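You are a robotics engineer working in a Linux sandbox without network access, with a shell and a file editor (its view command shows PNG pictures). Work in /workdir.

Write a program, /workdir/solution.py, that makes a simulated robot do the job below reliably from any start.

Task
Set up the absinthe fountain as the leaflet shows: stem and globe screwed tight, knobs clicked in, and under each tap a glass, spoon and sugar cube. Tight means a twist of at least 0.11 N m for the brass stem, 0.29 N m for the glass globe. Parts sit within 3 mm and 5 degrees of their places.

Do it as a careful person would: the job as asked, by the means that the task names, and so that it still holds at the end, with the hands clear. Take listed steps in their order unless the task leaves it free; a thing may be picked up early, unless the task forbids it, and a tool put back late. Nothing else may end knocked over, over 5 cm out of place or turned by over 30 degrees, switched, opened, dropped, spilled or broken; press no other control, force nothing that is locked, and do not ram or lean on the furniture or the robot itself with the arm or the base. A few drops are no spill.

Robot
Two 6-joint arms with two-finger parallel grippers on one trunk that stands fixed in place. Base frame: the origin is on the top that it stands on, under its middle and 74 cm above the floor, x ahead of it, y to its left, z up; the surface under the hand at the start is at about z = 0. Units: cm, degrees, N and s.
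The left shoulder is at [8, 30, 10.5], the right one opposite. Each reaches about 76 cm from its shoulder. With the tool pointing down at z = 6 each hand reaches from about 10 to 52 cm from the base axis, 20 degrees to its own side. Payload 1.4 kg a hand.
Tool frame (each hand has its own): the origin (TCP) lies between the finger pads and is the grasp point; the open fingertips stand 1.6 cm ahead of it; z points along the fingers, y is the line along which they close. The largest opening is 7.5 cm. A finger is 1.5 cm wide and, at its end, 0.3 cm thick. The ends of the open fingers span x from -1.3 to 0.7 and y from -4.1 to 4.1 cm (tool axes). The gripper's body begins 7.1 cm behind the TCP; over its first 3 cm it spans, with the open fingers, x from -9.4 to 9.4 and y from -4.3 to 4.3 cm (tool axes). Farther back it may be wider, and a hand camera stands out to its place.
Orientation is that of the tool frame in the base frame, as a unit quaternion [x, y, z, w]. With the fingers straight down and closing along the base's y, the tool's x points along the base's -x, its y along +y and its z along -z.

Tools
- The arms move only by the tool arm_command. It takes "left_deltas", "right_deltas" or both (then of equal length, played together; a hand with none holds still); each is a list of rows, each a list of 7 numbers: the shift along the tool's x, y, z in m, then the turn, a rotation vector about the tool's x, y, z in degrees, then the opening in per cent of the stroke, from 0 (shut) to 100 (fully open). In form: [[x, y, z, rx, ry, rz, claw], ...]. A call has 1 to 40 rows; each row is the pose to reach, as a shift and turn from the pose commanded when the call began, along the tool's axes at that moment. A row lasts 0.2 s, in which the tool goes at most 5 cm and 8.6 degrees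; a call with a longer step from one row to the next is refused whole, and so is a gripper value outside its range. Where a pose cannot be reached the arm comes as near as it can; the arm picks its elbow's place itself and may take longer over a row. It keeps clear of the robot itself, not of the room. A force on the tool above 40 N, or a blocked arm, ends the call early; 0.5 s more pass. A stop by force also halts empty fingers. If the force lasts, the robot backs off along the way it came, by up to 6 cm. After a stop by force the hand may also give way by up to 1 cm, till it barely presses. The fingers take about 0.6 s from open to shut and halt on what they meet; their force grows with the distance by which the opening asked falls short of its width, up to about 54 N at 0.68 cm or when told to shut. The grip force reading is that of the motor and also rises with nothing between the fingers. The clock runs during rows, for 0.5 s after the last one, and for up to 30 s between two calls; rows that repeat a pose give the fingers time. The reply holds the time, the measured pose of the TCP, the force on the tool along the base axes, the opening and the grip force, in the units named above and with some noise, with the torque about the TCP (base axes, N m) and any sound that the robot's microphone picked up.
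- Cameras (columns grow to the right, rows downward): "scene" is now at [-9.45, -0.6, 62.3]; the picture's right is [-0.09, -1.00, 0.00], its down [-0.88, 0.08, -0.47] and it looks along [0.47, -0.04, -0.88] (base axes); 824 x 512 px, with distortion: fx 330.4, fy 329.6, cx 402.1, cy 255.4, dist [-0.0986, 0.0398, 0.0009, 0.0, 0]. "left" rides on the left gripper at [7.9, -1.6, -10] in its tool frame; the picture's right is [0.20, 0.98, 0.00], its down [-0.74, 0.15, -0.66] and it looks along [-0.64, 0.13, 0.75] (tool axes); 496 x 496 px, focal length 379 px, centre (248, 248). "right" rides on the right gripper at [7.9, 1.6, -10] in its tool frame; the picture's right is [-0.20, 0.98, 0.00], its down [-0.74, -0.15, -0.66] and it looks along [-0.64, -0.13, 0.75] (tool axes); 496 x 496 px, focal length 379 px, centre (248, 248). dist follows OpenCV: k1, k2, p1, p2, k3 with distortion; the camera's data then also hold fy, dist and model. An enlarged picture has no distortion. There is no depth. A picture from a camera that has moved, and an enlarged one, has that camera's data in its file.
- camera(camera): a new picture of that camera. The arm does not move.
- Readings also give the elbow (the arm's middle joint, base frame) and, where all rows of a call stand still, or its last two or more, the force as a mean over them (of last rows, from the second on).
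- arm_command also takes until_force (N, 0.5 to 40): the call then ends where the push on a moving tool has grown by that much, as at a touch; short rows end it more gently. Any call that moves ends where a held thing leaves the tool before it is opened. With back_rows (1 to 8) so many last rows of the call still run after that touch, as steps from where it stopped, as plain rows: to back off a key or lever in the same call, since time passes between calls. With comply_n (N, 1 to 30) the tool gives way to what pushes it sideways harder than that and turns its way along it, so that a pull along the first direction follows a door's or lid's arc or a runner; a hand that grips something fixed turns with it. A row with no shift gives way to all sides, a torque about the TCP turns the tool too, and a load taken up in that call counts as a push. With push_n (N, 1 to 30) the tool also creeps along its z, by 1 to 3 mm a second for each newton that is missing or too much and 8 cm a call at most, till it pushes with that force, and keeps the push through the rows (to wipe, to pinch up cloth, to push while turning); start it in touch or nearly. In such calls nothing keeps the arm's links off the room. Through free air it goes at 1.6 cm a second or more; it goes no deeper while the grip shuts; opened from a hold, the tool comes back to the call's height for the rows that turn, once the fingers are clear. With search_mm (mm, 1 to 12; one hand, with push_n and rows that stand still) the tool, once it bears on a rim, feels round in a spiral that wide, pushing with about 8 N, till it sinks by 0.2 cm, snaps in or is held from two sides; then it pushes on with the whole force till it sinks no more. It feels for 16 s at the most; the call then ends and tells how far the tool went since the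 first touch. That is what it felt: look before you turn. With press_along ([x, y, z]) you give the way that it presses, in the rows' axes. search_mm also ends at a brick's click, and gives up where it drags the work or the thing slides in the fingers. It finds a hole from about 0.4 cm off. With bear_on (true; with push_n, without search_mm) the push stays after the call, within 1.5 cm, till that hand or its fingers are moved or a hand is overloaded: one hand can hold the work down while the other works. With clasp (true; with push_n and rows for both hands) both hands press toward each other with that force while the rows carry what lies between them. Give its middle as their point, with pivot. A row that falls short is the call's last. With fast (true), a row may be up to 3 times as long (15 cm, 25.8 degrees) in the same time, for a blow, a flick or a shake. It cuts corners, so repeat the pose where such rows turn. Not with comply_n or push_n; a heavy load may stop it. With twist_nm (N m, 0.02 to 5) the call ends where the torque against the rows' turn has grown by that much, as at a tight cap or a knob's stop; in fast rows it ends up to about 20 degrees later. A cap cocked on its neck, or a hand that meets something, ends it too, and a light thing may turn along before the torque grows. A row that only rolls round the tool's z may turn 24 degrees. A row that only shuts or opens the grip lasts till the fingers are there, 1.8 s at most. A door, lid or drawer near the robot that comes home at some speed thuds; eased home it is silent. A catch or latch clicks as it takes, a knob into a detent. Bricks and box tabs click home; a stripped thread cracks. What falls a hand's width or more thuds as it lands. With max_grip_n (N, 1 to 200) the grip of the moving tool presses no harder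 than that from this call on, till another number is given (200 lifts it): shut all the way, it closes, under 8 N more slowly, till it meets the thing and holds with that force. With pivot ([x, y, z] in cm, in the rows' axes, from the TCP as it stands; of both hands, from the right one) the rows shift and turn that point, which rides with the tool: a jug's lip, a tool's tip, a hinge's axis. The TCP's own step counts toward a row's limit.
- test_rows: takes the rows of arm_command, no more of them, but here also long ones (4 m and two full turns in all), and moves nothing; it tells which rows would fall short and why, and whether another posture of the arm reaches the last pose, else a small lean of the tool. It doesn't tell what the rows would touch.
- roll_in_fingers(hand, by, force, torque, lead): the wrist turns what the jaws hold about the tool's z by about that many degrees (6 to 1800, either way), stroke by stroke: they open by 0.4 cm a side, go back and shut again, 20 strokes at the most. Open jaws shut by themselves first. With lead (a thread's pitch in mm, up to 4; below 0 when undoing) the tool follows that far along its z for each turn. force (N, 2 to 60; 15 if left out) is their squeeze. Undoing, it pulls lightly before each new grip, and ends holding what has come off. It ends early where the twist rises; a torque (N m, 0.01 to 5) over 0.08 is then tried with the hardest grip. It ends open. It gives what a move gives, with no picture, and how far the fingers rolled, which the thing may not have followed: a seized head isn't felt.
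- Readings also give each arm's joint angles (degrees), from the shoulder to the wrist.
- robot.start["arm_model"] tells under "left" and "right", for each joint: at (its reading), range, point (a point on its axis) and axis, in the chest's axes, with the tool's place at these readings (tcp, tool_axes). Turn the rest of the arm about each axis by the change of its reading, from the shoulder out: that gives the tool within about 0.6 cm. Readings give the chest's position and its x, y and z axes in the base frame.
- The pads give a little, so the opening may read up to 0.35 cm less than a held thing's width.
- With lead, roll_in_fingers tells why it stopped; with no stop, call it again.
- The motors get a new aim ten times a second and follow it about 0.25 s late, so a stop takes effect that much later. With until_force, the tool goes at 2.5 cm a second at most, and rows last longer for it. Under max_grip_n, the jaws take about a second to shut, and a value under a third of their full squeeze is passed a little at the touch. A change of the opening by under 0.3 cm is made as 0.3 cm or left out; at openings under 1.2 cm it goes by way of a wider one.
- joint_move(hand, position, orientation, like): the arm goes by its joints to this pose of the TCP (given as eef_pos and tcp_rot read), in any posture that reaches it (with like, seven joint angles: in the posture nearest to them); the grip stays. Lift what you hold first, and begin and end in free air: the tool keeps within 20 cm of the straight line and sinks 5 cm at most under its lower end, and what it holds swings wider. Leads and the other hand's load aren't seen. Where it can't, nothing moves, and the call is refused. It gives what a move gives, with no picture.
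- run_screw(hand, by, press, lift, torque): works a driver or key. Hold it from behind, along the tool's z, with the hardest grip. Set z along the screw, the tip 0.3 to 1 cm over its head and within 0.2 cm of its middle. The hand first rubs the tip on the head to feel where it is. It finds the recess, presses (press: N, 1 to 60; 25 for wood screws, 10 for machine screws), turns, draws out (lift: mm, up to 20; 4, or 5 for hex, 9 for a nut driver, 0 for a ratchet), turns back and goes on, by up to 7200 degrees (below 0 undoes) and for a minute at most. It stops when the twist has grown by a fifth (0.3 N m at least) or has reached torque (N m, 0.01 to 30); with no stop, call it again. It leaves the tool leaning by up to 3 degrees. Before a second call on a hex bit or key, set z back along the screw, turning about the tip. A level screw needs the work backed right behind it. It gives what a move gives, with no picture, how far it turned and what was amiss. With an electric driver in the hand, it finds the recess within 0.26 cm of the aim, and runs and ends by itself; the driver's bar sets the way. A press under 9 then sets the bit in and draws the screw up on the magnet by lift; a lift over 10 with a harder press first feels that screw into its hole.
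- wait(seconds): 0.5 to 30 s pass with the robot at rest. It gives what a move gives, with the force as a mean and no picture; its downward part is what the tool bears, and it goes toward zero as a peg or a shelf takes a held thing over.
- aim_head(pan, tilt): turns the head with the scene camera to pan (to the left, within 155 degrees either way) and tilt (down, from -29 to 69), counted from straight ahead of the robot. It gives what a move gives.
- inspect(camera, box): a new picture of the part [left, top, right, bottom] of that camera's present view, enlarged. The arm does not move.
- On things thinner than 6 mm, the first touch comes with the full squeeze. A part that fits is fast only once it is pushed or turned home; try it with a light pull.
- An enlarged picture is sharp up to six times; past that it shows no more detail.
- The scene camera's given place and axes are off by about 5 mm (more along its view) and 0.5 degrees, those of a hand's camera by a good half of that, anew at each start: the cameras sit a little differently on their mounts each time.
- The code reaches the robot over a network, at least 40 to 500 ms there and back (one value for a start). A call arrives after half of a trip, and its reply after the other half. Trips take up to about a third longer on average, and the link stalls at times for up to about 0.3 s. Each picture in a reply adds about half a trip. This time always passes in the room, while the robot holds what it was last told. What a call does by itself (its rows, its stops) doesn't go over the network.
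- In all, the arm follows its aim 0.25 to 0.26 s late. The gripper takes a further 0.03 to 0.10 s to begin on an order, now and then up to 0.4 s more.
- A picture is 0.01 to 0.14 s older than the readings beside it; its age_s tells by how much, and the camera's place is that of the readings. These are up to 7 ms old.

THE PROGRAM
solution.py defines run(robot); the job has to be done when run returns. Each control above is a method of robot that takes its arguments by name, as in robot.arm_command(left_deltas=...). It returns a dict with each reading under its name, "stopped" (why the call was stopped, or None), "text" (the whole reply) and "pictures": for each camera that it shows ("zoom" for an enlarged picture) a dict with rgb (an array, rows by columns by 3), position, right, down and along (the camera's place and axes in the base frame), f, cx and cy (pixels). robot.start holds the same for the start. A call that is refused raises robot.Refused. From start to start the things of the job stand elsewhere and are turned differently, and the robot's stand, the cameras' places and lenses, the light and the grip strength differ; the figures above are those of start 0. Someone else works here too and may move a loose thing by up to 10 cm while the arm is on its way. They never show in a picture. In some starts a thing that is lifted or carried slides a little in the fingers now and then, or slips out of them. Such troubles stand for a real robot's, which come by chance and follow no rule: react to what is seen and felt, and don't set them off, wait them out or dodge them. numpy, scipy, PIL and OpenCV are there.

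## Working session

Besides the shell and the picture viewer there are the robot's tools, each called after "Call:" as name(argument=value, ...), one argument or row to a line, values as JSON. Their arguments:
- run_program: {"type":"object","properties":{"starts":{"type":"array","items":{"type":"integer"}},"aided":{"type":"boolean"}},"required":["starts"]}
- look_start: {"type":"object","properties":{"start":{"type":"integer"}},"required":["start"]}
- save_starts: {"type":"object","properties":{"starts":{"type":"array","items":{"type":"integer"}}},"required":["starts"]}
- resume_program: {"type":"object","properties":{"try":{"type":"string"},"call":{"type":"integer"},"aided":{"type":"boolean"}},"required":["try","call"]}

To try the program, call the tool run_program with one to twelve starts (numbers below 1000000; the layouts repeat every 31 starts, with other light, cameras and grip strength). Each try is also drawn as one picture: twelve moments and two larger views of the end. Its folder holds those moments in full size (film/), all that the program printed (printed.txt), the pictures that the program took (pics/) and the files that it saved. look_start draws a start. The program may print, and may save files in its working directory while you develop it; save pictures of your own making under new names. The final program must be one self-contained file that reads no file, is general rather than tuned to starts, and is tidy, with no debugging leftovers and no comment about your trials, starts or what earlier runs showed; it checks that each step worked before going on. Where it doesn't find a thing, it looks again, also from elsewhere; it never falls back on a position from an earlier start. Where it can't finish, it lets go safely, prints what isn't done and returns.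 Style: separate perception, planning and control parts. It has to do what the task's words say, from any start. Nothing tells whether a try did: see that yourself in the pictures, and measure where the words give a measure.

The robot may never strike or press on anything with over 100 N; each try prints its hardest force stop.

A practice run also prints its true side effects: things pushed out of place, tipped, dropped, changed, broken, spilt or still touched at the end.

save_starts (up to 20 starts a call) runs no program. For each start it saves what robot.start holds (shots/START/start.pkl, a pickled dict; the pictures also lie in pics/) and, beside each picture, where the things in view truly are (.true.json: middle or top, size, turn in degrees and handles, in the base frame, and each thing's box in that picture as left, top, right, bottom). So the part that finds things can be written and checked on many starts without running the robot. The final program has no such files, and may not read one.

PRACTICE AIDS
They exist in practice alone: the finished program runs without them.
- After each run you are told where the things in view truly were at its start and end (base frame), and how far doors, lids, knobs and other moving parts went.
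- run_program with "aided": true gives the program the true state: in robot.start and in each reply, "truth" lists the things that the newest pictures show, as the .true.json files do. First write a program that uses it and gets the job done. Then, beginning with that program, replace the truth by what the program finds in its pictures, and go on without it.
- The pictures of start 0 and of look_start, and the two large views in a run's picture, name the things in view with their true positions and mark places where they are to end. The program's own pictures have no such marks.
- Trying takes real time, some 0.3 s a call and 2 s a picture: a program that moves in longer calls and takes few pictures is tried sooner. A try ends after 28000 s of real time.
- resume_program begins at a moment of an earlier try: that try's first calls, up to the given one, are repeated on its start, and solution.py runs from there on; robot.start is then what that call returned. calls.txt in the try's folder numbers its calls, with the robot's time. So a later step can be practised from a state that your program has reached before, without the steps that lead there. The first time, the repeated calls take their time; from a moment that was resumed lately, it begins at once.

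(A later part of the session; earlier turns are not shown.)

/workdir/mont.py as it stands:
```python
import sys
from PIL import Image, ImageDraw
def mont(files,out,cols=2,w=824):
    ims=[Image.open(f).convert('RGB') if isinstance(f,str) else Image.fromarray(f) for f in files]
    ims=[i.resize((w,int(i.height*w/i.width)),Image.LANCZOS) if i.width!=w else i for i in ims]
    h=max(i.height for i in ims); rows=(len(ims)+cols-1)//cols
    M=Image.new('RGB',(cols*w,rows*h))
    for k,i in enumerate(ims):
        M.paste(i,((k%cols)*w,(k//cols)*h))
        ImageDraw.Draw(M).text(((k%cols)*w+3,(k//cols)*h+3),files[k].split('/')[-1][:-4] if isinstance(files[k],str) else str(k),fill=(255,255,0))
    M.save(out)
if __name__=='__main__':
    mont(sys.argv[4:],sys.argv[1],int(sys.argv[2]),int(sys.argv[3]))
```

Call:
run_program(
  starts=[0,1,2,4,5,6],
  aided=true,
)

```text
start 0: the program ran to its end; ended at 1708 s after 765 calls; force stops 0; side effects: none; picture: runs/046_start0/film.png
truly, at the start (base frame, cm): marble base middle [24.1, -12.0, 2.6], turned 123.0 degrees; brass lid middle [44.0, 15.3, 1.9], turned 40.0 degrees; absinthe glass middle [26.5, 36.5, 5.0], turned -99.0 degrees; slotted spoon middle [43.4, -19.4, 1.7], turned -15.0 degrees; sugar cube middle [44.3, 3.2, 1.2], turned -74.0 degrees; absinthe glass middle [35.3, 25.8, 5.0], turned -146.0 degrees; slotted spoon middle [49.1, -20.9, 1.7], turned -15.0 degrees; sugar cube middle [45.8, -0.9, 1.2], turned -64.0 degrees; brass stem middle [54.3, -35.9, 1.5], turned 14.0 degrees; green tap knob middle [34.2, -41.8, 0.9], turned 171.0 degrees; green tap knob middle [42.7, -7.8, 0.9], turned 90.0 degrees; glass globe middle [31.7, 11.8, 5.6], turned -153.0 degrees; small wooden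 block middle [40.5, -31.5, 1.0], turned 0.0 degrees; spoon rest middle [46.6, -18.9, 0.8], turned -105.0 degrees; pick block middle [33.5, 51.0, 1.3], turned 0.0 degrees; cocktail pick middle [25.5, 51.0, 6.9], turned 90.0 degrees
truly, at the end (base frame, cm): marble base middle [24.1, -11.9, 2.6], turned 123.0 degrees; brass crossarm middle [24.2, -11.9, 17.7], turned -57.0 degrees; brass lid middle [24.1, -11.9, 31.5], turned -10.0 degrees; absinthe glass middle [18.9, -3.7, 7.1], turned 160.0 degrees; slotted spoon middle [16.8, -5.0, 12.3], turned -57.0 degrees; sugar cube middle [18.7, -3.7, 13.2], turned 35.0 degrees; absinthe glass middle [29.5, -20.1, 7.1], turned -133.0 degrees; slotted spoon middle [27.3, -21.4, 12.3], turned -57.0 degrees; sugar cube middle [29.4, -20.1, 13.2], turned -56.0 degrees; brass stem middle [24.1, -11.9, 12.2], turned 78.0 degrees; green tap knob middle [20.0, -5.7, 19.0], turned -98.0 degrees; green tap knob middle [28.3, -18.2, 19.0], turned 100.0 degrees; glass globe middle [24.1, -11.9, 24.8], turned 152.0 degrees
stem@205 glass@244 glass@285 spoon@321 spoon@349 cube@391 cube@421 [456] examine cube
[463]   -> True [0.2  1.01] [-0.09 -0.1   0.03]1.0t0
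crossarm@463 knob@542 knob@600 globe@719 lid@756 [758] examine stem
[764]   -> True [0.03 0.1 ] [ 0.   -0.    0.05]t0
The fountain is set up.

END calls 765 real 1211s cpu 127s sim 1707.7

start 1: the program ran to its end; ended at 1354 s after 704 calls; force stops 0; side effects: none; picture: runs/046_start1/film.png
truly, at the start (base frame, cm): marble base middle [24.0, -1.8, 2.6], turned 86.0 degrees; brass crossarm middle [16.8, -46.3, 1.5], turned 73.0 degrees; brass lid middle [39.5, 26.2, 1.9], turned -124.0 degrees; absinthe glass middle [51.4, 30.7, 5.0], turned -65.0 degrees; slotted spoon middle [40.8, -18.9, 1.7], turned -15.0 degrees; sugar cube middle [37.0, 0.3, 1.2], turned -67.0 degrees; absinthe glass middle [13.7, 19.5, 5.0], turned -170.0 degrees; slotted spoon middle [46.4, -20.4, 1.7], turned -15.0 degrees; sugar cube middle [39.0, -3.6, 1.2], turned -57.0 degrees; brass stem middle [38.4, -41.0, 1.5], turned -150.0 degrees; green tap knob middle [12.4, -9.3, 0.9], turned -140.0 degrees; green tap knob middle [27.9, -34.6, 0.9], turned -75.0 degrees; glass globe middle [46.0, 13.5, 5.6], turned 14.0 degrees; small wooden block middle [40.5, -31.5, 1.0], turned 0.0 degrees; spoon rest middle [43.9, -18.4, 0.8], turned -105.0 degrees; pick block middle [33.5, 51.0, 1.3], turned 0.0 degrees
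truly, at the end (base frame, cm): marble base middle [24.0, -1.8, 2.6], turned 86.0 degrees; brass crossarm middle [24.0, -1.8, 17.7], turned -94.0 degrees; brass lid middle [23.9, -1.8, 31.5], turned 177.0 degrees; absinthe glass middle [24.5, 7.9, 7.1], turned -136.0 degrees; slotted spoon middle [27.0, 7.7, 12.3], turned 86.0 degrees; sugar cube middle [24.5, 7.9, 13.2], turned 175.0 degrees; absinthe glass middle [23.3, -11.6, 7.1], turned 166.0 degrees; slotted spoon middle [25.7, -11.7, 12.3], turned 86.0 degrees; sugar cube middle [23.3, -11.6, 13.2], turned -93.0 degrees; brass stem middle [24.0, -1.8, 12.2], turned -98.0 degrees; green tap knob middle [23.4, -9.3, 19.0], turned -92.0 degrees; green tap knob middle [24.6, 5.7, 19.0], turned -122.0 degrees; glass globe middle [24.0, -1.8, 24.8], turned -51.0 degrees
Setback: the fingers shut to 2.74 cm, which is not the stem's width
[52]   ^ at fill>insert>bring>take>shut_on
stem@168 glass@201 glass@238 spoon@267 spoon@304 cube@332 cube@365 crossarm@405 Setback: the right arm has no clear way
[405]   ^ at fill>insert>bring>take>reach>travel
knob@458 [527] examine crossarm
[527]   -> False [0.07 1.62] [-0.11  0.09 -0.05]-1.0t0
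knob@527 crossarm@547 globe@655 Setback: the left arm was stopped in row 6 (left hand): the held thing left the tool; the commanded pose is now the measured one
[666]   ^ at fill>insert>bring>carry>travel>follow>rows
[668] look again ['lid']
[670] still missing []
lid@702 The fountain is set up.

END calls 704 real 1063s cpu 143s sim None

start 2: the program ran to its end; ended at 1571 s after 760 calls; force stops 0; side effects: none; picture: runs/046_start2/film.png
truly, at the start (base frame, cm): marble base middle [31.5, 11.7, 2.6], turned -94.0 degrees; brass crossarm middle [26.8, -20.5, 1.5], turned -92.0 degrees; brass lid middle [35.5, 32.8, 1.9], turned -38.0 degrees; absinthe glass middle [22.8, 35.2, 5.0], turned 62.0 degrees; slotted spoon middle [43.6, -1.0, 1.7], turned 5.0 degrees; sugar cube middle [47.0, 18.0, 1.2], turned -87.0 degrees; absinthe glass middle [13.4, 50.7, 5.0], turned -136.0 degrees; slotted spoon middle [49.3, -0.5, 1.7], turned 5.0 degrees; sugar cube middle [47.6, 13.7, 1.2], turned -77.0 degrees; brass stem middle [14.5, 1.1, 1.5], turned -97.0 degrees; green tap knob middle [33.9, -31.6, 0.9], turned -76.0 degrees; green tap knob middle [17.5, 14.3, 0.9], turned -77.0 degrees; glass globe middle [48.4, 46.1, 5.6], turned 120.0 degrees; sugar dish middle [47.3, 15.8, 0.4], turned -82.0 degrees; small wooden block middle [40.5, -11.5, 1.0], turned 0.0 degrees; fountain leaflet middle [64.5, 10.8, 13.3], turned -89.0 degrees
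truly, at the end (base frame, cm): marble base middle [31.3, 11.7, 2.6], turned -93.0 degrees; brass crossarm middle [31.3, 11.6, 17.7], turned -92.0 degrees; brass lid middle [31.3, 11.7, 31.5], turned -55.0 degrees; absinthe glass middle [31.0, 1.9, 7.1], turned -67.0 degrees; slotted spoon middle [33.2, 1.7, 12.3], turned 87.0 degrees; sugar cube middle [31.7, 21.3, 13.2], turned -96.0 degrees; absinthe glass middle [31.8, 21.5, 7.1], turned 124.0 degrees; slotted spoon middle [34.3, 21.4, 12.3], turned 87.0 degrees; sugar cube middle [30.8, 1.9, 13.2], turned 175.0 degrees; brass stem middle [31.3, 11.7, 12.2], turned 125.0 degrees; green tap knob middle [31.0, 4.1, 19.0], turned -73.0 degrees; green tap knob middle [31.6, 19.1, 19.0], turned -145.0 degrees; glass globe middle [31.3, 11.7, 24.8], turned 43.0 degrees
stem@164 glass@200 glass@238 spoon@266 [298] examine glass
[304]   -> True [0.15 0.15] [-0.   -0.21 -0.05]t0
spoon@304 cube@336 cube@386 crossarm@426 knob@515 knob@571 Setback: the globe did not go in
[601]   ^ at fill>insert>feel_in
Setback: the globe did not go in
[626]   ^ at fill>insert>feel_in
globe@727 lid@758 The fountain is set up.

END calls 760 real 1223s cpu 120s sim None

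start 4: the program ran to its end; ended at 1392 s after 705 calls; force stops 0; side effects: none; picture: runs/046_start4/film.png
truly, at the start (base frame, cm): marble base middle [20.1, -7.5, 2.6], turned 108.0 degrees; brass crossarm middle [40.7, -51.2, 1.5], turned 34.0 degrees; brass lid middle [20.8, 29.0, 1.9], turned 180.0 degrees; absinthe glass middle [18.7, 18.3, 5.0], turned 47.0 degrees; slotted spoon middle [44.6, -21.0, 1.7], turned -6.0 degrees; sugar cube middle [37.2, 3.7, 1.2], turned -110.0 degrees; absinthe glass middle [31.8, 17.4, 5.0], turned -47.0 degrees; slotted spoon middle [50.3, -21.7, 1.7], turned -6.0 degrees; sugar cube middle [36.0, -0.6, 1.2], turned -100.0 degrees; brass stem middle [22.8, -33.8, 1.5], turned -27.0 degrees; green tap knob middle [25.9, -26.3, 0.9], turned -82.0 degrees; green tap knob middle [34.5, -10.2, 0.9], turned -144.0 degrees; glass globe middle [47.5, 21.1, 5.6], turned -19.0 degrees; small wooden block middle [40.5, -31.5, 1.0], turned 0.0 degrees; spoon rest middle [47.6, -20.0, 0.8], turned -96.0 degrees; pick block middle [33.5, 51.0, 1.3], turned 0.0 degrees
truly, at the end (base frame, cm): marble base middle [20.0, -7.5, 2.6], turned 108.0 degrees; brass crossarm middle [20.1, -7.5, 17.7], turned 109.0 degrees; brass lid middle [20.2, -7.5, 31.5], turned -166.0 degrees; absinthe glass middle [23.2, -16.9, 7.1], turned 3.0 degrees; slotted spoon middle [25.5, -16.0, 12.3], turned 109.0 degrees; sugar cube middle [23.1, -16.8, 13.2], turned -162.0 degrees; absinthe glass middle [16.9, 1.8, 7.1], turned -92.0 degrees; slotted spoon middle [19.2, 2.5, 12.3], turned 109.0 degrees; sugar cube middle [16.9, 1.8, 13.2], turned -72.0 degrees; brass stem middle [20.0, -7.5, 12.2], turned -82.0 degrees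; green tap knob middle [22.5, -14.6, 19.0], turned -93.0 degrees; green tap knob middle [17.6, -0.4, 19.0], turned -153.0 degrees; glass globe middle [20.0, -7.5, 24.8], turned -103.0 degrees
stem@155 glass@183 glass@221 spoon@256 spoon@286 cube@313 cube@350 crossarm@390 Setback: a straight move is out of reach
[433]   ^ at fill>insert>let_go>glide>line
Setback: a straight move is out of reach
knob@494 [511] examine crossarm
[511]   -> False [0.06 1.52] [-0.03 -0.1  -0.05]2.0t0
knob@511 crossarm@532 globe@670 lid@703 The fountain is set up.

END calls 705 real 1082s cpu 123s sim None

start 5: the program ran to its end; ended at 1514 s after 777 calls; force stops 0; side effects: none; picture: runs/046_start5/film.png
truly, at the start (base frame, cm): marble base middle [31.8, 24.4, 2.6], turned -94.0 degrees; brass crossarm middle [44.6, -22.6, 1.5], turned -31.0 degrees; brass lid middle [32.8, 45.7, 1.9], turned -26.0 degrees; absinthe glass middle [18.0, 16.6, 5.0], turned -45.0 degrees; slotted spoon middle [42.9, 12.5, 1.7], turned 4.0 degrees; sugar cube middle [46.2, 31.0, 1.2], turned -103.0 degrees; absinthe glass middle [15.4, 42.8, 5.0], turned 73.0 degrees; slotted spoon middle [48.7, 12.9, 1.7], turned 4.0 degrees; sugar cube middle [45.6, 26.7, 1.2], turned -93.0 degrees; brass stem middle [14.2, 1.0, 1.5], turned 69.0 degrees; green tap knob middle [45.9, -11.7, 0.9], turned -22.0 degrees; green tap knob middle [28.0, 1.6, 0.9], turned -64.0 degrees; sugar dish middle [45.9, 28.8, 0.4], turned -98.0 degrees; spoon rest middle [45.7, 14.0, 0.8], turned -86.0 degrees; fountain leaflet middle [62.8, 18.3, 13.3], turned -89.0 degrees; small wooden block middle [40.5, -1.5, 1.0], turned 0.0 degrees
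truly, at the end (base frame, cm): marble base middle [31.8, 24.4, 2.6], turned -95.0 degrees; brass crossarm middle [31.8, 24.4, 17.7], turned 86.0 degrees; brass lid middle [31.9, 24.4, 31.5], turned -53.0 degrees; absinthe glass middle [31.1, 14.8, 7.1], turned -62.0 degrees; slotted spoon middle [33.5, 14.4, 12.3], turned 85.0 degrees; sugar cube middle [30.9, 14.6, 13.2], turned 85.0 degrees; absinthe glass middle [32.7, 34.1, 7.1], turned 29.0 degrees; slotted spoon middle [34.9, 33.9, 12.3], turned 85.0 degrees; sugar cube middle [32.3, 34.1, 13.2], turned -4.0 degrees; brass stem middle [31.8, 24.4, 12.2], turned -112.0 degrees; green tap knob middle [31.3, 16.9, 19.0], turned -110.0 degrees; green tap knob middle [32.4, 31.9, 19.0], turned 163.0 degrees; glass globe middle [31.8, 24.4, 24.8], turned -125.0 degrees
stem@182 glass@227 glass@254 spoon@282 spoon@321 cube@359 cube@387 crossarm@430 knob@491 [564] examine crossarm
[564]   -> False [0.09 1.81] [-0.1  -0.01 -0.05]1.0t0
knob@564 [586] examine spoon
[592]   -> True [0.07 0.24] [-0.05 -0.12  0.03]0.0t0
crossarm@592 [716] examine cube
[722]   -> False [0.24 1.03] [-0.09  0.35  0.03]1.0t0
globe@722 Setback: the cube cannot be reached
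[722]   ^ at fill>adjust>hold_on
Setback: the cube cannot be reached
[722]   ^ at fill>adjust>hold_on
Setback: the cube cannot be reached
[722]   ^ at fill>adjust>hold_on
Setback: the cube cannot be reached
[722]   ^ at fill>adjust>hold_on
Setback: the cube cannot be reached
[722]   ^ at fill>adjust>hold_on
Setback: the cube cannot be reached
[722]   ^ at fill>adjust>hold_on
Setback: the cube cannot be reached
[722]   ^ at fill>adjust>hold_on
Setback: the cube cannot be reached
[722]   ^ at fill>adjust>hold_on
[761] examine cube
[768]   -> False [0.24 1.09] [-0.09  0.35  0.03]1.0t0
lid@768 [770] examine cube
[776]   -> False [0.24 1.13] [-0.09  0.35  0.03]1.0t0
Not done: cube

END calls 777 real 1174s cpu 125s sim 1513.7

start 6: the program ran to its end; ended at 843 s after 453 calls; force stops 0; side effects: none; picture: runs/046_start6/film.png
truly, at the start (base frame, cm): marble base middle [29.9, 18.0, 2.6], turned -94.0 degrees; brass crossarm middle [52.6, -12.8, 1.5], turned -164.0 degrees; brass lid middle [29.4, 61.1, 1.9], turned -78.0 degrees; absinthe glass middle [12.2, 17.8, 5.0], turned 169.0 degrees; slotted spoon middle [44.1, 10.3, 1.7], turned -7.0 degrees; sugar cube middle [43.4, 37.4, 1.2], turned -90.0 degrees; absinthe glass middle [23.5, 49.1, 5.0], turned -62.0 degrees; slotted spoon middle [49.8, 9.6, 1.7], turned -7.0 degrees; sugar cube middle [43.8, 33.1, 1.2], turned -80.0 degrees; brass stem middle [18.1, -5.4, 1.5], turned 19.0 degrees; green tap knob middle [30.6, -0.9, 0.9], turned -108.0 degrees; green tap knob middle [34.3, -8.1, 0.9], turned -40.0 degrees; sugar dish middle [43.6, 35.2, 0.4], turned -85.0 degrees; spoon rest middle [47.1, 11.3, 0.8], turned -97.0 degrees; fountain leaflet middle [63.6, 22.0, 13.3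], turned -90.0 degrees; small wooden block middle [40.5, -1.5, 1.0], turned 0.0 degrees
truly, at the end (base frame, cm): marble base middle [29.8, 17.9, 2.6], turned -94.0 degrees; brass crossarm middle [52.6, -12.8, 1.5], turned -164.0 degrees; brass lid middle [29.4, 61.1, 1.9], turned -78.0 degrees; absinthe glass middle [29.3, 8.1, 7.1], turned 132.0 degrees; slotted spoon middle [33.0, 27.5, 12.3], turned 86.0 degrees; sugar cube middle [30.3, 27.5, 13.2], turned 175.0 degrees; absinthe glass middle [30.4, 27.8, 7.1], turned -114.0 degrees; slotted spoon middle [31.5, 8.1, 12.3], turned 86.0 degrees; sugar cube middle [29.0, 8.6, 13.2], turned 83.0 degrees; brass stem middle [29.8, 17.9, 12.2], turned -97.0 degrees; green tap knob middle [30.6, -0.9, 0.9], turned -108.0 degrees; green tap knob middle [34.3, -8.1, 0.9], turned -40.0 degrees; glass globe middle [44.7, 57.4, 5.6], turned 30.0 degrees
stem@172 glass@198 glass@248 spoon@283 spoon@313 [367] examine cube
[373]   -> False [0.52 5.07] [0.47 0.15 0.03]-3.0t0
Setback: the cube is not quite in its place
[373]   ^ at fill
Setback: the cube is not where it was
[376]   ^ at fill>adjust>take>reach
[376] look again ['cube']
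[398] still missing []
Setback: the cube is not where it was
[403]   ^ at fill>stage>bring>take>reach
[403] look again ['cube']
[423] still missing []
cube@452 Setback: no way was found to bring the cube to its place
[452]   ^ at fill>insert>bring
Setback: no way was found to bring the cube to its place
[452]   ^ at fill>insert>bring
Setback: no way was found to bring the cube to its place
[452]   ^ at fill>insert>bring
Setback: no way was found to bring the cube to its place
[452]   ^ at fill>insert>bring
Setback: no way was found to bring the cube to its place
[452]   ^ at fill>insert>bring
Not done: cube, crossarm, knob, knob, globe, lid

END calls 453 real 620s cpu 88s sim 843.3
```

```bash
cd /workdir && cat lg.sh; W=220 ./lg.sh 046_start6 313 376 'agree|NOTE'
```

```text
#!/bin/bash
# lg.sh run from to [pattern to drop]
awk -v a=$2 -v b=$3 '{ if (match($0,/^\[[0-9]+\]/)) n=substr($0,2,RLENGTH-2)+0; if (n>=a && n<=b) print }' runs/$1/log.txt | grep -v -E "${4:-cand|agree}" | cut -c1-${W:-200}
[313]    fit 0.8s base 0.80/0.87 mv 0.02,0.1; stem 0.69/0.00 mv 0.02,0.1; glass 0.70/0.88 mv 0.02,0.1; glass 0.61/0.00 mv 0.01,0.1; spoon 0.75/0.74 mv 0.09,0.1; spoon 0.74/0.00 mv 0.04,0.2; tool [-0.08  0.08 -0.02 -0.06 
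[313]     revise stem 0.65 seen 1.00 MOVED 0.00,0.1 est-true [-0.01  0.02  0.01]
[313]     revise glass 0.72 seen 0.94 MOVED 0.00,0.0 est-true [ 0.05 -0.04  0.06]
[313]     revise glass 0.62 seen 0.86 MOVED 0.01,0.1 est-true [-0.07 -0.01  0.04]
[313]     revise spoon 0.77 seen 0.91 MOVED 0.07,0.1 est-true [ 0.04 -0.02  0.03]
[313]     revise spoon 0.74 seen 1.00 MOVED 0.02,0.1 est-true [-0.1   0.13 -0.02]
[313]
        REVIEW
        stem [0.01 0.01 0.06]0.2 TRUE [0.   0.   0.05]t0
        glass [-0.05 -0.14  0.  ]0.2 TRUE [-0.01 -0.18 -0.05]t0
        glass [ 0.1   0.05 -0.  ]0.1 TRUE [ 0.12  0.09 -0.05]t0
        spoon [0.07 0.06 0.02]0.0 TRUE [ 0.14 -0.    0.03]0.0t0
        spoon [ 0.09 -0.16  0.01]0.2 TRUE [-0.   -0.15  0.03]0.0t0
[313] == PLACE cube cpu 56
[313] park right
[313] take cube[43.5 32.9  1.2] left tilt 12 at [-0.  -0.2  2.1]
[313] reach cube[43.5 32.9  1.2] left tilt 12 at [-0.  -0.2  2.1] 
[316]    fit 0.2s cube 0.80/0.74 mv 0.07,0.1; tool [-0.16  0.01  0.    0.05  0.03  0.01]
[320]    width 1.55
[324]    fit 0.2s cube 0.62/0.66 mv 0.20,7.9; tool [ 0.06 -0.03 -0.02  0.01 -0.03 -0.15]
[324]     revise cube 0.65 seen 1.39  est-true [ 0.04  0.   -0.03] w 1.55
[324] carry left goal[28.9  7.9 12.4]
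[326] line_up left goal[28.9  7.9 12.4] 0.70 
[328]    fit 0.5s base 0.74/0.82 mv 0.00,0.1; stem 0.71/0.00 mv 0.01,0.1; spoon 0.72/0.68 mv 0.03,0.1; cube 0.00/0.81 mv 0.24,0.4; tool [-0.09 -0.07 -0.04  0.02 -0.09  0.21]
[328]     revise cube 0.70 seen 0.97  est-true [0.1  0.04 0.02] w 1.55
[335]    fit 0.5s base 0.75/0.81 mv 0.00,0.0; stem 0.74/0.00 mv 0.01,0.0; spoon 0.70/0.72 mv 0.01,0.1; cube 0.56/0.78 mv 0.33,2.7; tool [-0.19 -0.15  0.05  0.03  0.12  0.3 ]
[335]     revise cube 0.74 seen 1.05  est-true [ 0.11 -0.07 -0.05] w 1.55
[340]    fit 0.5s base 0.75/0.82 mv 0.00,0.0; stem 0.71/0.00 mv 0.00,0.0; spoon 0.67/0.67 mv 0.01,0.1; cube 0.55/0.74 mv 0.20,1.2; tool [ 0.04 -0.12 -0.06 -0.17 -0.09  0.2 ]
[340]     revise cube 0.71 seen 1.02  est-true [-0.01  0.01  0.11] w 1.55
[344]    fit 0.6s base 0.73/0.79 mv 0.00,0.0; stem 0.73/0.00 mv 0.00,0.0; spoon 0.70/0.69 mv 0.01,0.1; cube 0.63/0.74 mv 0.26,0.1; tool [-0.13 -0.    0.06  0.1   0.23  0.17]
[344]     revise cube 0.72 seen 1.08  est-true [ 0.15 -0.23 -0.14] w 1.55
[351]    fit 0.5s base 0.73/0.74 mv 0.01,0.0; stem 0.72/0.00 mv 0.00,0.0; spoon 0.68/0.57 mv 0.02,0.1; cube 0.57/0.64 mv 0.40,0.6; tool [-0.17  0.12  0.12  0.55  0.43  0.17]
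[351]     revise cube 0.65 seen 1.08  est-true [ 0.18 -0.41 -0.32] w 1.55
[358]    fit 0.5s base 0.72/0.79 mv 0.00,0.0; stem 0.73/0.00 mv 0.00,0.0; spoon 0.69/0.62 mv 0.01,0.1; cube 0.48/0.71 mv 0.18,0.5; tool [-0.03  0.05  0.05  0.15  0.34 -0.03]
[358]     revise cube 0.66 seen 1.10  est-true [ 0.13 -0.44 -0.3 ] w 1.55
[358] lower left goal[29.   8.  12.4] 0.10
[363] let_go left
[367]    fit 1.1s base 0.78/0.83 mv 0.03,0.1; stem 0.69/0.00 mv 0.03,0.1; glass 0.71/0.69 mv 0.03,0.1; glass 0.61/0.00 mv 0.05,0.1; spoon 0.66/0.72 mv 0.03,0.1; spoon 0.76/0.00 mv 0.06,0.1; cube 0.00/0.87 mv 0.51,2.2; to
[367]     revise stem 0.65 seen 1.00 MOVED 0.00,0.1 est-true [-0.01  0.03  0.  ]
[367]     revise glass 0.72 seen 1.69 MOVED 0.00,0.0 est-true [ 0.05 -0.04  0.06]
[367]     revise glass 0.62 seen 0.86 MOVED 0.01,0.1 est-true [-0.07  0.01  0.04]
[367]     revise spoon 0.69 seen 1.41 MOVED 0.01,0.0 est-true [ 0.01 -0.05  0.03]
[367]     revise spoon 0.77 seen 1.00 MOVED 0.01,0.1 est-true [-0.08  0.14 -0.02]
[367]     revise cube 0.63 seen 1.45 MOVED 0.04,0.1 est-true [ 0.04 -0.01  0.  ]
[367] examine cube
[367] close_views cube[28.8  8.4 13.2] 
[367] park right
[369]    fit 0.1s base 0.87 mv 0.02,0.2; stem 0.84 mv 0.03,0.2; tool [ 0.06  0.09 -0.11 -0.22 -0.03 -0.07]
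[372]    fit 0.1s base 0.88 mv 0.00,0.1; stem 0.79 mv 0.00,0.1; tool [ 0.08 -0.03 -0.12 -0.17  0.06  0.11]
[373]    fit 0.2s cube 0.85/0.83 mv 0.09,2.9;
[373]   -> False [0.52 5.07] [0.47 0.15 0.03]-3.0t0
[373]
        REVIEW
        stem [0.01 0.   0.03]0.2 TRUE [0.   0.   0.05]t0
        glass [-0.05 -0.14  0.  ]0.2 TRUE [-0.01 -0.18 -0.05]t0
        glass [ 0.12  0.05 -0.  ]0.1 TRUE [ 0.12  0.09 -0.05]t0
        spoon [0.06 0.08 0.05]0.3 TRUE [ 0.14 -0.    0.03]0.0t0
        spoon [ 0.1  -0.16  0.01]0.2 TRUE [-0.   -0.15  0.03]0.0t0
        cube! [0.45 0.25 0.  ]5.1 TRUE [0.47 0.15 0.03]-3.0t0
[373]   ^ at fill
[373] SETBACK the cube is not quite in its place
[373] == PLACE cube cpu 64
[373] park right
[373] take cube[28.7  8.4 13.2] left tilt 12 at [0.  0.2 2.1] 0.60 
[373] reach cube[28.7  8.4 13.2] left tilt 12 at [0.  0.2 2.1] 
[376]    fit 0.6s base 0.74/0.82 mv 0.01,0.0; stem 0.75/0.71 mv 0.01,0.0; spoon 0.69/0.69 mv 0.02,0.1; cube 0.34/0.53 mv 0.06,3.3; tool [-0.18  0.09 -0.02  0.04 -0.09 -0.13]
[376]   ^ at fill>adjust>take>reach
[376] SETBACK the cube is not where it was
[376] == PLACE cube cpu 65
[376] look again ['cube']
```

```bash
cd /workdir && cat src/30_vision.py
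```

```text
# ------------------------------------------------------------------------------------------------
# Perception: fitting outlines to pictures
# ------------------------------------------------------------------------------------------------

def scatter(spread, at=np.eye(4)):
    """Covariance of a pose from spreads (cm, then degrees) along and about the axes of `at`."""
    spread = np.repeat(spread, 3) if len(spread) == 2 else np.array(spread, float)
    R = at[:3, :3]
    carry = np.block([[R, np.cross(at[:3, 3], R.T).T], [0 * R, R]])
    carry = carry * np.maximum(spread * np.repeat([1, np.pi / 180], 3), 1e-5)
    return carry @ carry.T


class Frame:
    """A pose relative to a parent frame. With a spread (cm and degrees) a fit may change it."""

    def __init__(self, pose=np.eye(4), spread=None, parent=None):
        self.parent = parent
        self.reset(pose, spread)

    def reset(self, pose=None, spread=None):
        self.pose = self.expected = self.pose if pose is None else pose
        self.posterior = self.covariance = scatter(spread) if np.ndim(spread) == 1 else spread

    @property
    def world(self):
        return self.pose if self.parent is None else self.parent.world @ self.pose

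    def rides_on(self, frame):
        return self is frame or (self.parent is not None and self.parent.rides_on(frame))

    def chain(self):
        """The frames that a fit may change, from this one up."""
        above = self.parent.chain() if self.parent else []
        return above if self.covariance is None else [self] + above


class Thing:
    """A shape at a frame."""

    def __init__(self, kind, frame, shape=None):
        self.kind, self.frame, self.shape = kind, frame, shape or SHAPES[kind]

    @property
    def pose(self):
        return self.frame.world

    @property
    def position(self):
        return self.frame.world[:3, 3]

    @property
    def middle(self):
        return apply(self.pose, self.shape.bounds.mean(0))

    def corners(self):
        return apply(self.pose, self.shape.corners)


def stand(thing, pose, slide, turn, parent=None):
    """Says that a thing rests at about this pose: it may be off sideways and about the vertical."""
    thing.frame.parent = parent
    thing.frame.reset(pose if parent is None else inverse(parent.world) @ pose)
    level = inverse(pose) @ shift(*thing.middle)
    thing.frame.reset(spread=scatter((slide, slide, 0.02, 0.15, 0.15, turn), level))


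def camera_pose(picture):
    axes = np.column_stack([picture["right"], picture["down"], picture["along"]])
    u, _, v = np.linalg.svd(axes)
    return pose_of(u @ v, picture["position"])


class View:
    """A picture without distortion, taken from a camera frame."""

    def __init__(self, picture, frame, blockers=()):
        self.frame, self.blockers = frame, list(blockers)
        self.rgb = np.ascontiguousarray(picture["rgb"])
        self.f, self.centre = float(picture["f"]), np.array([picture["cx"], picture["cy"]], float)
        self.size = np.array(self.rgb.shape[1::-1])
        self._blurred, self._slopes = {}, {}

    def blurred(self, sigma):
        if sigma not in self._blurred:
            self._blurred[sigma] = cv2.GaussianBlur(self.rgb.astype(np.float32), (0, 0), sigma)
        return self._blurred[sigma]

    def detach(self):
        """Leaves the view where it is when its camera moves on."""
        self.frame = Frame(self.frame.world, (0.03, 0.05))
        self.blockers = [Thing(thing.kind, Frame(thing.pose), thing.shape) for thing in self.blockers]
        return self

    def project(self, points):
        """Pixels and depths of points."""
        local = apply(inverse(self.frame.world), points)
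        depth = local[..., 2]
        return self.f * local[..., :2] / np.maximum(depth, 1e-3)[..., None] + self.centre, depth

    def pixel_rates(self, points):
        """How the pixels of points change as the points move: one 2x3 matrix a point."""
        pixels, depth = self.project(points)
        axes = self.frame.world[:3, :3].T
        rates = self.f * axes[:2] - (pixels - self.centre)[:, :, None] * axes[2]
        return rates / np.maximum(depth, 1e-3)[:, None, None]

    def inside(self, pixels, margin=0):
        return ((pixels > margin) & (pixels < self.size - margin)).all(-1)

    def on_level(self, pixels, height):
        """Where the rays through pixels meet a level plane."""
        T = self.frame.world
        flat = (np.asarray(pixels, float) - self.centre) / self.f
        rays = np.concatenate([flat, np.ones(flat.shape[:-1] + (1,))], -1) @ T[:3, :3].T
        return T[:3, 3] + rays * (height - T[2, 3]) / np.minimum(rays[..., 2:], -1e-3)

    def sample(self, image, pixels):
        spots = (pixels - 0.5).astype(np.float32)
        return cv2.remap(image, spots[..., 0], spots[..., 1], cv2.INTER_LINEAR,
                         borderMode=cv2.BORDER_REPLICATE)

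    def slopes(self, tint, sigma):
        """Gradient of a tint across the picture, squashed to lengths under one."""
        if (tint, sigma) not in self._slopes:
            weights = TINT_TABLE[tint] if tint else np.full(3, 0.33)
            level = np.log(self.blurred(1.0) + 20) @ weights.astype(np.float32)
            slope = np.dstack([cv2.Sobel(level, cv2.CV_32F, *d, scale=1 / 8) for d in ((1, 0), (0, 1))])
            length = np.sqrt((slope * slope).sum(2, keepdims=True))
            slope *= length / (length * length + 0.022 ** 2)
            slope = cv2.GaussianBlur(slope, (0, 0), sigma) * (0.6 + 0.45 * sigma)
            self._slopes[tint, sigma] = slope / np.maximum(1, norm(slope))[..., None]
        return self._slopes[tint, sigma]

    def edge_strength(self, pixels, normals, tints, sigma):
        """How well the picture shows edges with these outward normals at these pixels."""
        strength = np.zeros(pixels.shape[:-1], np.float32)
        for tint in np.unique(tints):
            chosen = tints == tint
            slope = self.sample(self.slopes(tint, sigma), pixels[:, chosen])
            across = -(slope * normals[..., chosen, :]).sum(-1)
            lengthwise = np.abs(slope[..., 0] * normals[..., chosen, 1]
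                                - slope[..., 1] * normals[..., chosen, 0])
            strength[:, chosen] = np.maximum((across if tint else 0.5 * np.abs(across))
                                             - 0.7 * lengthwise, 0)
        return strength * self.inside(pixels)


def hidden_by(things, points, eye):
    hidden = np.zeros(len(points), bool)
    for thing in things:
        back = inverse(thing.pose)
        local, local_eye = apply(back, points), apply(back, eye)
        for solid in thing.shape.solids:
            hidden |= solid.hides(local, local_eye)
    return hidden


class Trace:
    """The visible outline of one thing in one view, and the picture's edges near it."""

    def __init__(self, view, thing, others, limit=260):
        self.view, self.thing = view, thing
        T, eye = thing.pose, view.frame.world[:3, 3]
        rows = thing.shape.outline(apply(inverse(T), eye))
        pixels, depth = view.project(apply(T, rows[:, :3]))
        whole = max(len(rows), 1)
        rows = rows[view.inside(pixels, 3) & (depth > 2)]
        share = len(rows) / whole
        rows = rows[np.linspace(0, len(rows) - 1, min(len(rows), 2 * limit)).astype(int)]
        rows = rows[~hidden_by([thing], apply(T, rows[:, :3]), eye)]
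        bare = max(len(rows), 1)
        blockers = [t for t in others if t is not thing] + view.blockers
        rows = rows[~hidden_by(blockers, apply(T, rows[:, :3]), eye)]
        self.visible = share * len(rows) / bare
        rows = rows[np.linspace(0, len(rows) - 1, min(len(rows), limit)).astype(int)]
        self.local, self.rim = rows[:, :3], rows[:, 10] > 0
        self.tints = np.where(self.rim, rows[:, 9], 0).astype(int)
        rates = view.pixel_rates(self.points())
        tangent = unit(np.einsum("nij,nj->ni", rates, rows[:, 3:6] @ T[:3, :3].T))
        outward = np.einsum("nij,nj->ni", rates, rows[:, 6:9] @ T[:3, :3].T)
        self.normals = tangent[:, ::-1] * [1, -1]
        self.normals *= np.where((self.normals * outward).sum(1) < 0, -1, 1)[:, None]
        self.scale = view.f / max(norm(self.points().mean(0) - eye), 1) if len(rows) else 1
        self.noise = math.hypot(0.55, 0.018 * self.scale)
        self.support = 0.0

    def __len__(self):
        return len(self.local)

    def points(self):
        return apply(self.thing.pose, self.local)

    def find_edges(self, reach):
        """Notes the four best edges along each normal, within so many pixels."""
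        step = max(1.0, reach / 24)
        offsets = np.arange(-math.ceil(reach / step) - 3, math.ceil(reach / step) + 4) * step
        self.anchors = self.view.project(self.points())[0]
        line = self.anchors[:, None] + offsets[:, None] * self.normals[:, None]
        image = self.view.blurred(0.7 if step < 1.5 else 1.5)
        side = (self.normals[:, ::-1] * [1, -1])[:, None] * step
        colours = sum(self.view.sample(image, line + k * side) for k in (-2.5, -1, 1, 2.5)) / 4
        change = (colours[:, :-2] - colours[:, 2:]) / (cv2.blur(colours, (9, 1))[:, 1:-1] + 20)
        light = change.mean(2, keepdims=True)
        strength = np.sqrt((0.55 * light[..., 0]) ** 2 + ((change - light) ** 2).sum(2))
        tinted = (change * TINT_TABLE[self.tints][:, None]).sum(2)
        strength = strength + 0.8 * np.maximum(tinted, 0)
        a, b, c = strength[:, :-2], strength[:, 1:-1], strength[:, 2:]
        fitting = np.clip(0.45 + 1.6 * tinted[:, 1:-1] / (b + 1e-6), 0.15, 1)
        quality = ((b > a) & (b >= c)) * b * b / (b * b + 0.06 ** 2) * fitting
        quality *= self.view.inside(line[:, 2:-2], 1) * np.sqrt(b / (b.max(1, keepdims=True) + 1e-6))
        where = offsets[2:-2] + step * 0.5 * (a - c) / np.minimum(a - 2 * b + c, -1e-6)
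        best = np.argsort(-quality, axis=1)[:, :4]
        self.offsets = np.take_along_axis(where, best, 1)
        self.quality = np.take_along_axis(quality, best, 1)

    def misses(self, width):
        """Distance from each outline point to its edge, and the trust in that edge."""
        moved = ((self.view.project(self.points())[0] - self.anchors) * self.normals).sum(1)
        miss = self.offsets - moved[:, None]
        likely = self.quality * np.exp(-0.5 * (miss / width) ** 2)
        total = likely.sum(1)
        return (likely * miss).sum(1) / (total + 1e-9), total / (total + 0.12)


class Fit:
    """Moves the free frames of views and things until the outlines lie on the pictures' edges.

    The pairs of view and thing are taken in turn, each searched for only as far as the earlier
    ones leave it uncertain. A pair whose outline the picture does not bear out is left out.
    """

    def __init__(self, pairs, others=(), least_support=0.45):
        self.others = list({id(t): t for t in list(others) + [t for _, t in pairs]}.values())
        frames = [f for view, thing in pairs for f in view.frame.chain() + thing.frame.chain()]
        self.frames = list({id(f): f for f in frames}.values())
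        self.prior = np.zeros((6 * len(self.frames),) * 2)
        for i, frame in enumerate(self.frames):
            self.prior[6 * i:6 * i + 6, 6 * i:6 * i + 6] = np.linalg.inv(frame.covariance)
        self.covariance = np.linalg.inv(self.prior)
        self.traces = []
        self.random = np.random.default_rng(0)
        for view, thing in pairs:
            self._take_up(view, thing, least_support)
        self.traces = [Trace(t.view, t.thing, self.others) for t in self.traces]
        self.traces = [t for t in self.traces if len(t) >= 12]
        for trace in self.traces:
            trace.find_edges(4 * trace.noise + 2)
        self._settle(self.traces, (1.6, 1.3, 1.1, 1.1))
        for i, frame in enumerate(self.frames):
            frame.posterior = self.covariance[6 * i:6 * i + 6, 6 * i:6 * i + 6]

    def support(self, thing, view=None):
        """The best share of a thing's outline that a picture bore out."""
        return max([t.support for t in self.traces if t.thing is thing and view in (None, t.view)],
                   default=0.0)

    def _rates(self, trace):
        """How the outline's pixels change with each free frame."""
        points = trace.points()
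        pixel = trace.view.pixel_rates(points)
        rates = np.zeros((len(points), 2, 6 * len(self.frames)))
        for sign, owner in ((1, trace.thing.frame), (-1, trace.view.frame)):
            for frame in owner.chain():
                T, i = frame.world, 6 * self.frames.index(frame)
                rates[:, :, i:i + 3] += sign * pixel @ T[:3, :3]
                rates[:, :, i + 3:i + 6] += sign * np.cross((points - T[:3, 3])[:, None], pixel) @ T[:3, :3]
        return rates

    def _move(self, step):
        for i, frame in enumerate(self.frames):
            frame.pose = frame.pose @ from_twist(step[6 * i:6 * i + 6])

    def _search(self, trace):
        """Tries many poses within the present uncertainty and moves to the best one."""
        pick = np.linspace(0, len(trace) - 1, min(len(trace), 110)).astype(int)
        root = np.linalg.cholesky(self.covariance + 1e-12 * np.eye(len(self.covariance)))
        rates = self._rates(trace)[pick] @ root / math.sqrt(len(pick))
        _, sizes, ways = np.linalg.svd(rates.reshape(-1, len(root)), full_matrices=False)
        used = sizes > 0.8
        if not used.any() or sizes[0] < 1.5 * trace.noise:
            return
        sizes, ways = sizes[used], ways[used]
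        moves = (rates @ ways.T * math.sqrt(len(pick))).reshape(-1, len(sizes)).T
        pixels = trace.view.project(trace.points()[pick])[0]
        best, width = np.zeros((1, len(sizes))), np.full(len(sizes), 1.25)
        sigmas = [s for s in (12, 6, 3, 1.5) if s < max(sizes[0] / 2, 2)]
        for sigma in sigmas + sigmas[-1:]:
            count = 1500 if len(best) == 1 and sizes[0] > 6 else 600
            trials = best[np.arange(count) % len(best)]
            trials[len(best):] += width * self.random.normal(size=trials[len(best):].shape)
            spots = pixels + (trials @ moves).reshape(count, -1, 2)
            score = trace.view.edge_strength(spots, trace.normals[pick], trace.tints[pick], sigma)
            score = score.mean(1) - 0.006 * (trials * trials).sum(1)
            best, width = trials[np.argsort(-score)[:12]], np.minimum(0.8 * sigma / sizes, 0.6)
        self._move(root @ ways.T @ best[0])

    def _settle(self, traces, widths):
        """Least-squares steps with edges trusted within these multiples of their noise."""
        for width in widths:
            matrix = self.prior.copy()
            drift = [to_twist(inverse(f.expected) @ f.pose) for f in self.frames]
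            pull = -self.prior @ np.concatenate(drift or [[]])
            for trace in traces:
                miss, trust = trace.misses(trace.noise * (width if trace is traces[-1] else min(width, 2)))
                trace.support = float(trust[trace.rim].mean()) if trace.rim.any() else 0.0
                rates = (self._rates(trace) * trace.normals[:, :, None]).sum(1)
                weight = trust * min(1, 40 / len(trace)) / trace.noise ** 2
                matrix += rates.T @ (weight[:, None] * rates)
                pull += rates.T @ (weight * miss)
            self.covariance = np.linalg.inv(matrix)
            self._move(self.covariance @ pull)

    def _take_up(self, view, thing, least_support):
        before, covariance = [f.pose for f in self.frames], self.covariance
        trace = Trace(view, thing, self.others)
        if len(trace) >= 12:
            self._search(trace)
        for widths in ((5, 3.5, 2.5, 2), (2.5, 1.8, 1.4, 1.2, 1.2)):
            trace = Trace(view, thing, self.others)
            if len(trace) < 12:
                break
            trace.find_edges(2.5 * widths[0] * trace.noise)
            self._settle(self.traces + [trace], widths)
        if len(trace) >= 12 and trace.support >= least_support:
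            self.traces.append(trace)
        else:
            self.covariance = covariance
            for frame, pose in zip(self.frames, before):
                frame.pose = pose


def agreement(views, thing, others):
    """The share of a thing's visible outline that the views bear out, and how much of it is visible."""
    borne = seen = 0.0
    for view in views:
        trace = Trace(view, thing, others)
        if len(trace) >= 12 and trace.rim.any():
            trace.find_edges(4 * trace.noise + 2)
            borne += trace.visible * trace.misses(1.2 * trace.noise)[1][trace.rim].mean()
            seen += trace.visible
    return borne / max(seen, 1e-6), seen


def revise(views, thing, others, spread):
    """Tries whether a thing has strayed by about this spread, or by three times as much.

    Only a pose that the views bear out clearly better is taken. Returns the agreement with it.
    """
    frame = thing.frame
    start, kept = frame.pose, (frame.pose, frame.covariance)
    borne, seen = agreement(views, thing, others)
    for factor, good_enough, gain in ((1, 0.85, 0.1), (3, 0.55, 0.15)):
        if borne < good_enough:
            frame.reset(start, spread * factor ** 2)
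            Fit([(view, thing) for view in views], others)
            better, shown = agreement(views, thing, others)
            if better > max(borne + gain, 0.62) and shown > 0.8 * seen:
                borne, seen, kept = better, shown, (frame.pose, frame.posterior)
    frame.reset(*kept)
    return borne, seen
```

```bash
cd /workdir && ls runs/046_start6/fits | tr '\n' ' ' | cut -c1-900; cat dev.py; ./py - <<'E'
from dev import *
mont([f'runs/046_start6/fits/{n:04d}.jpg' for n in (324,335,344,358)],'pics/m.png',1,1300)
E
```

```text
0010.jpg 0020.jpg 0034.jpg 0036.jpg 0038.jpg 0040.jpg 0042.jpg 0047.jpg 0055.jpg 0060.jpg 0067.jpg 0072.jpg 0076.jpg 0085.jpg 0172.jpg 0175.jpg 0182.jpg 0185.jpg 0190.jpg 0198.jpg 0201.jpg 0203.jpg 0205.jpg 0207.jpg 0209.jpg 0212.jpg 0219.jpg 0222.jpg 0229.jpg 0236.jpg 0239.jpg 0248.jpg 0251.jpg 0257.jpg 0260.jpg 0267.jpg 0274.jpg 0283.jpg 0286.jpg 0294.jpg 0297.jpg 0304.jpg 0313.jpg 0316.jpg 0324.jpg 0328.jpg 0335.jpg 0340.jpg 0344.jpg 0351.jpg 0358.jpg 0367.jpg 0369.jpg 0372.jpg 0373.jpg 0376.jpg 0403.jpg 0428.jpg 0435.jpg 0438.jpg 0445.jpg 0452.jpg 
"""development helpers: load the sources into one namespace"""
import glob, pickle, time, os, sys
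import numpy as np
np.set_printoptions(precision=2,suppress=True,linewidth=200)
for _f in sorted(glob.glob('/workdir/src/[0-9]*.py')):
    exec(compile(open(_f).read(),_f,'exec'),globals())
from PIL import Image
from mont import mont
KIND={'marble base':'base','brass stem':'stem','brass crossarm':'crossarm','green tap knob':'knob','absinthe glass':'glass','glass globe':'globe','brass lid':'lid','slotted spoon':'spoon','sugar cube':'cube'}
def draw(view,things,others=(),scale=1,color=None):
    im=cv2.resize(view.rgb,None,fx=scale,fy=scale,interpolation=cv2.INTER_CUBIC)
    for th in things:
        t=Trace(view,th,list(others)+list(things),400)
        if not len(t): continue
        for p,r in zip(view.project(t.points())[0]*scale-.5,t.rim):
            cv2.circle(im,(int(p[0]*16),int(p[1]*16)),12,color or ((0,255,255) if r else (255,0,255)),-1,cv2.LINE_AA,4)
    return im
def true_pose(t):
    k=KIND[t['name']]; c=np.array(t['centre'],float)
    if k in('stem','knob'): return None
    T=shift(c[0],c[1],c[2]-t['size'][2]/2 if t['foot_top_z'][0]>.2 else 0)@rot_z(t['yaw'])
    return T@shift(0,2.38,0) if k=='spoon' else T
import types; _m=types.ModuleType('sol'); sys.modules['sol']=_m
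for _n,_v in list(globals().items()):
    if isinstance(_v,type): setattr(_m,_v.__name__,_v)
def crash(run,name='crash'): return pickle.load(open(f'/workdir/runs/{run}/{name}.pkl','rb'))[1]
def ck(run,name): return pickle.load(open(f'/workdir/runs/{run}/ck/{name}.pkl','rb'))[1]
```

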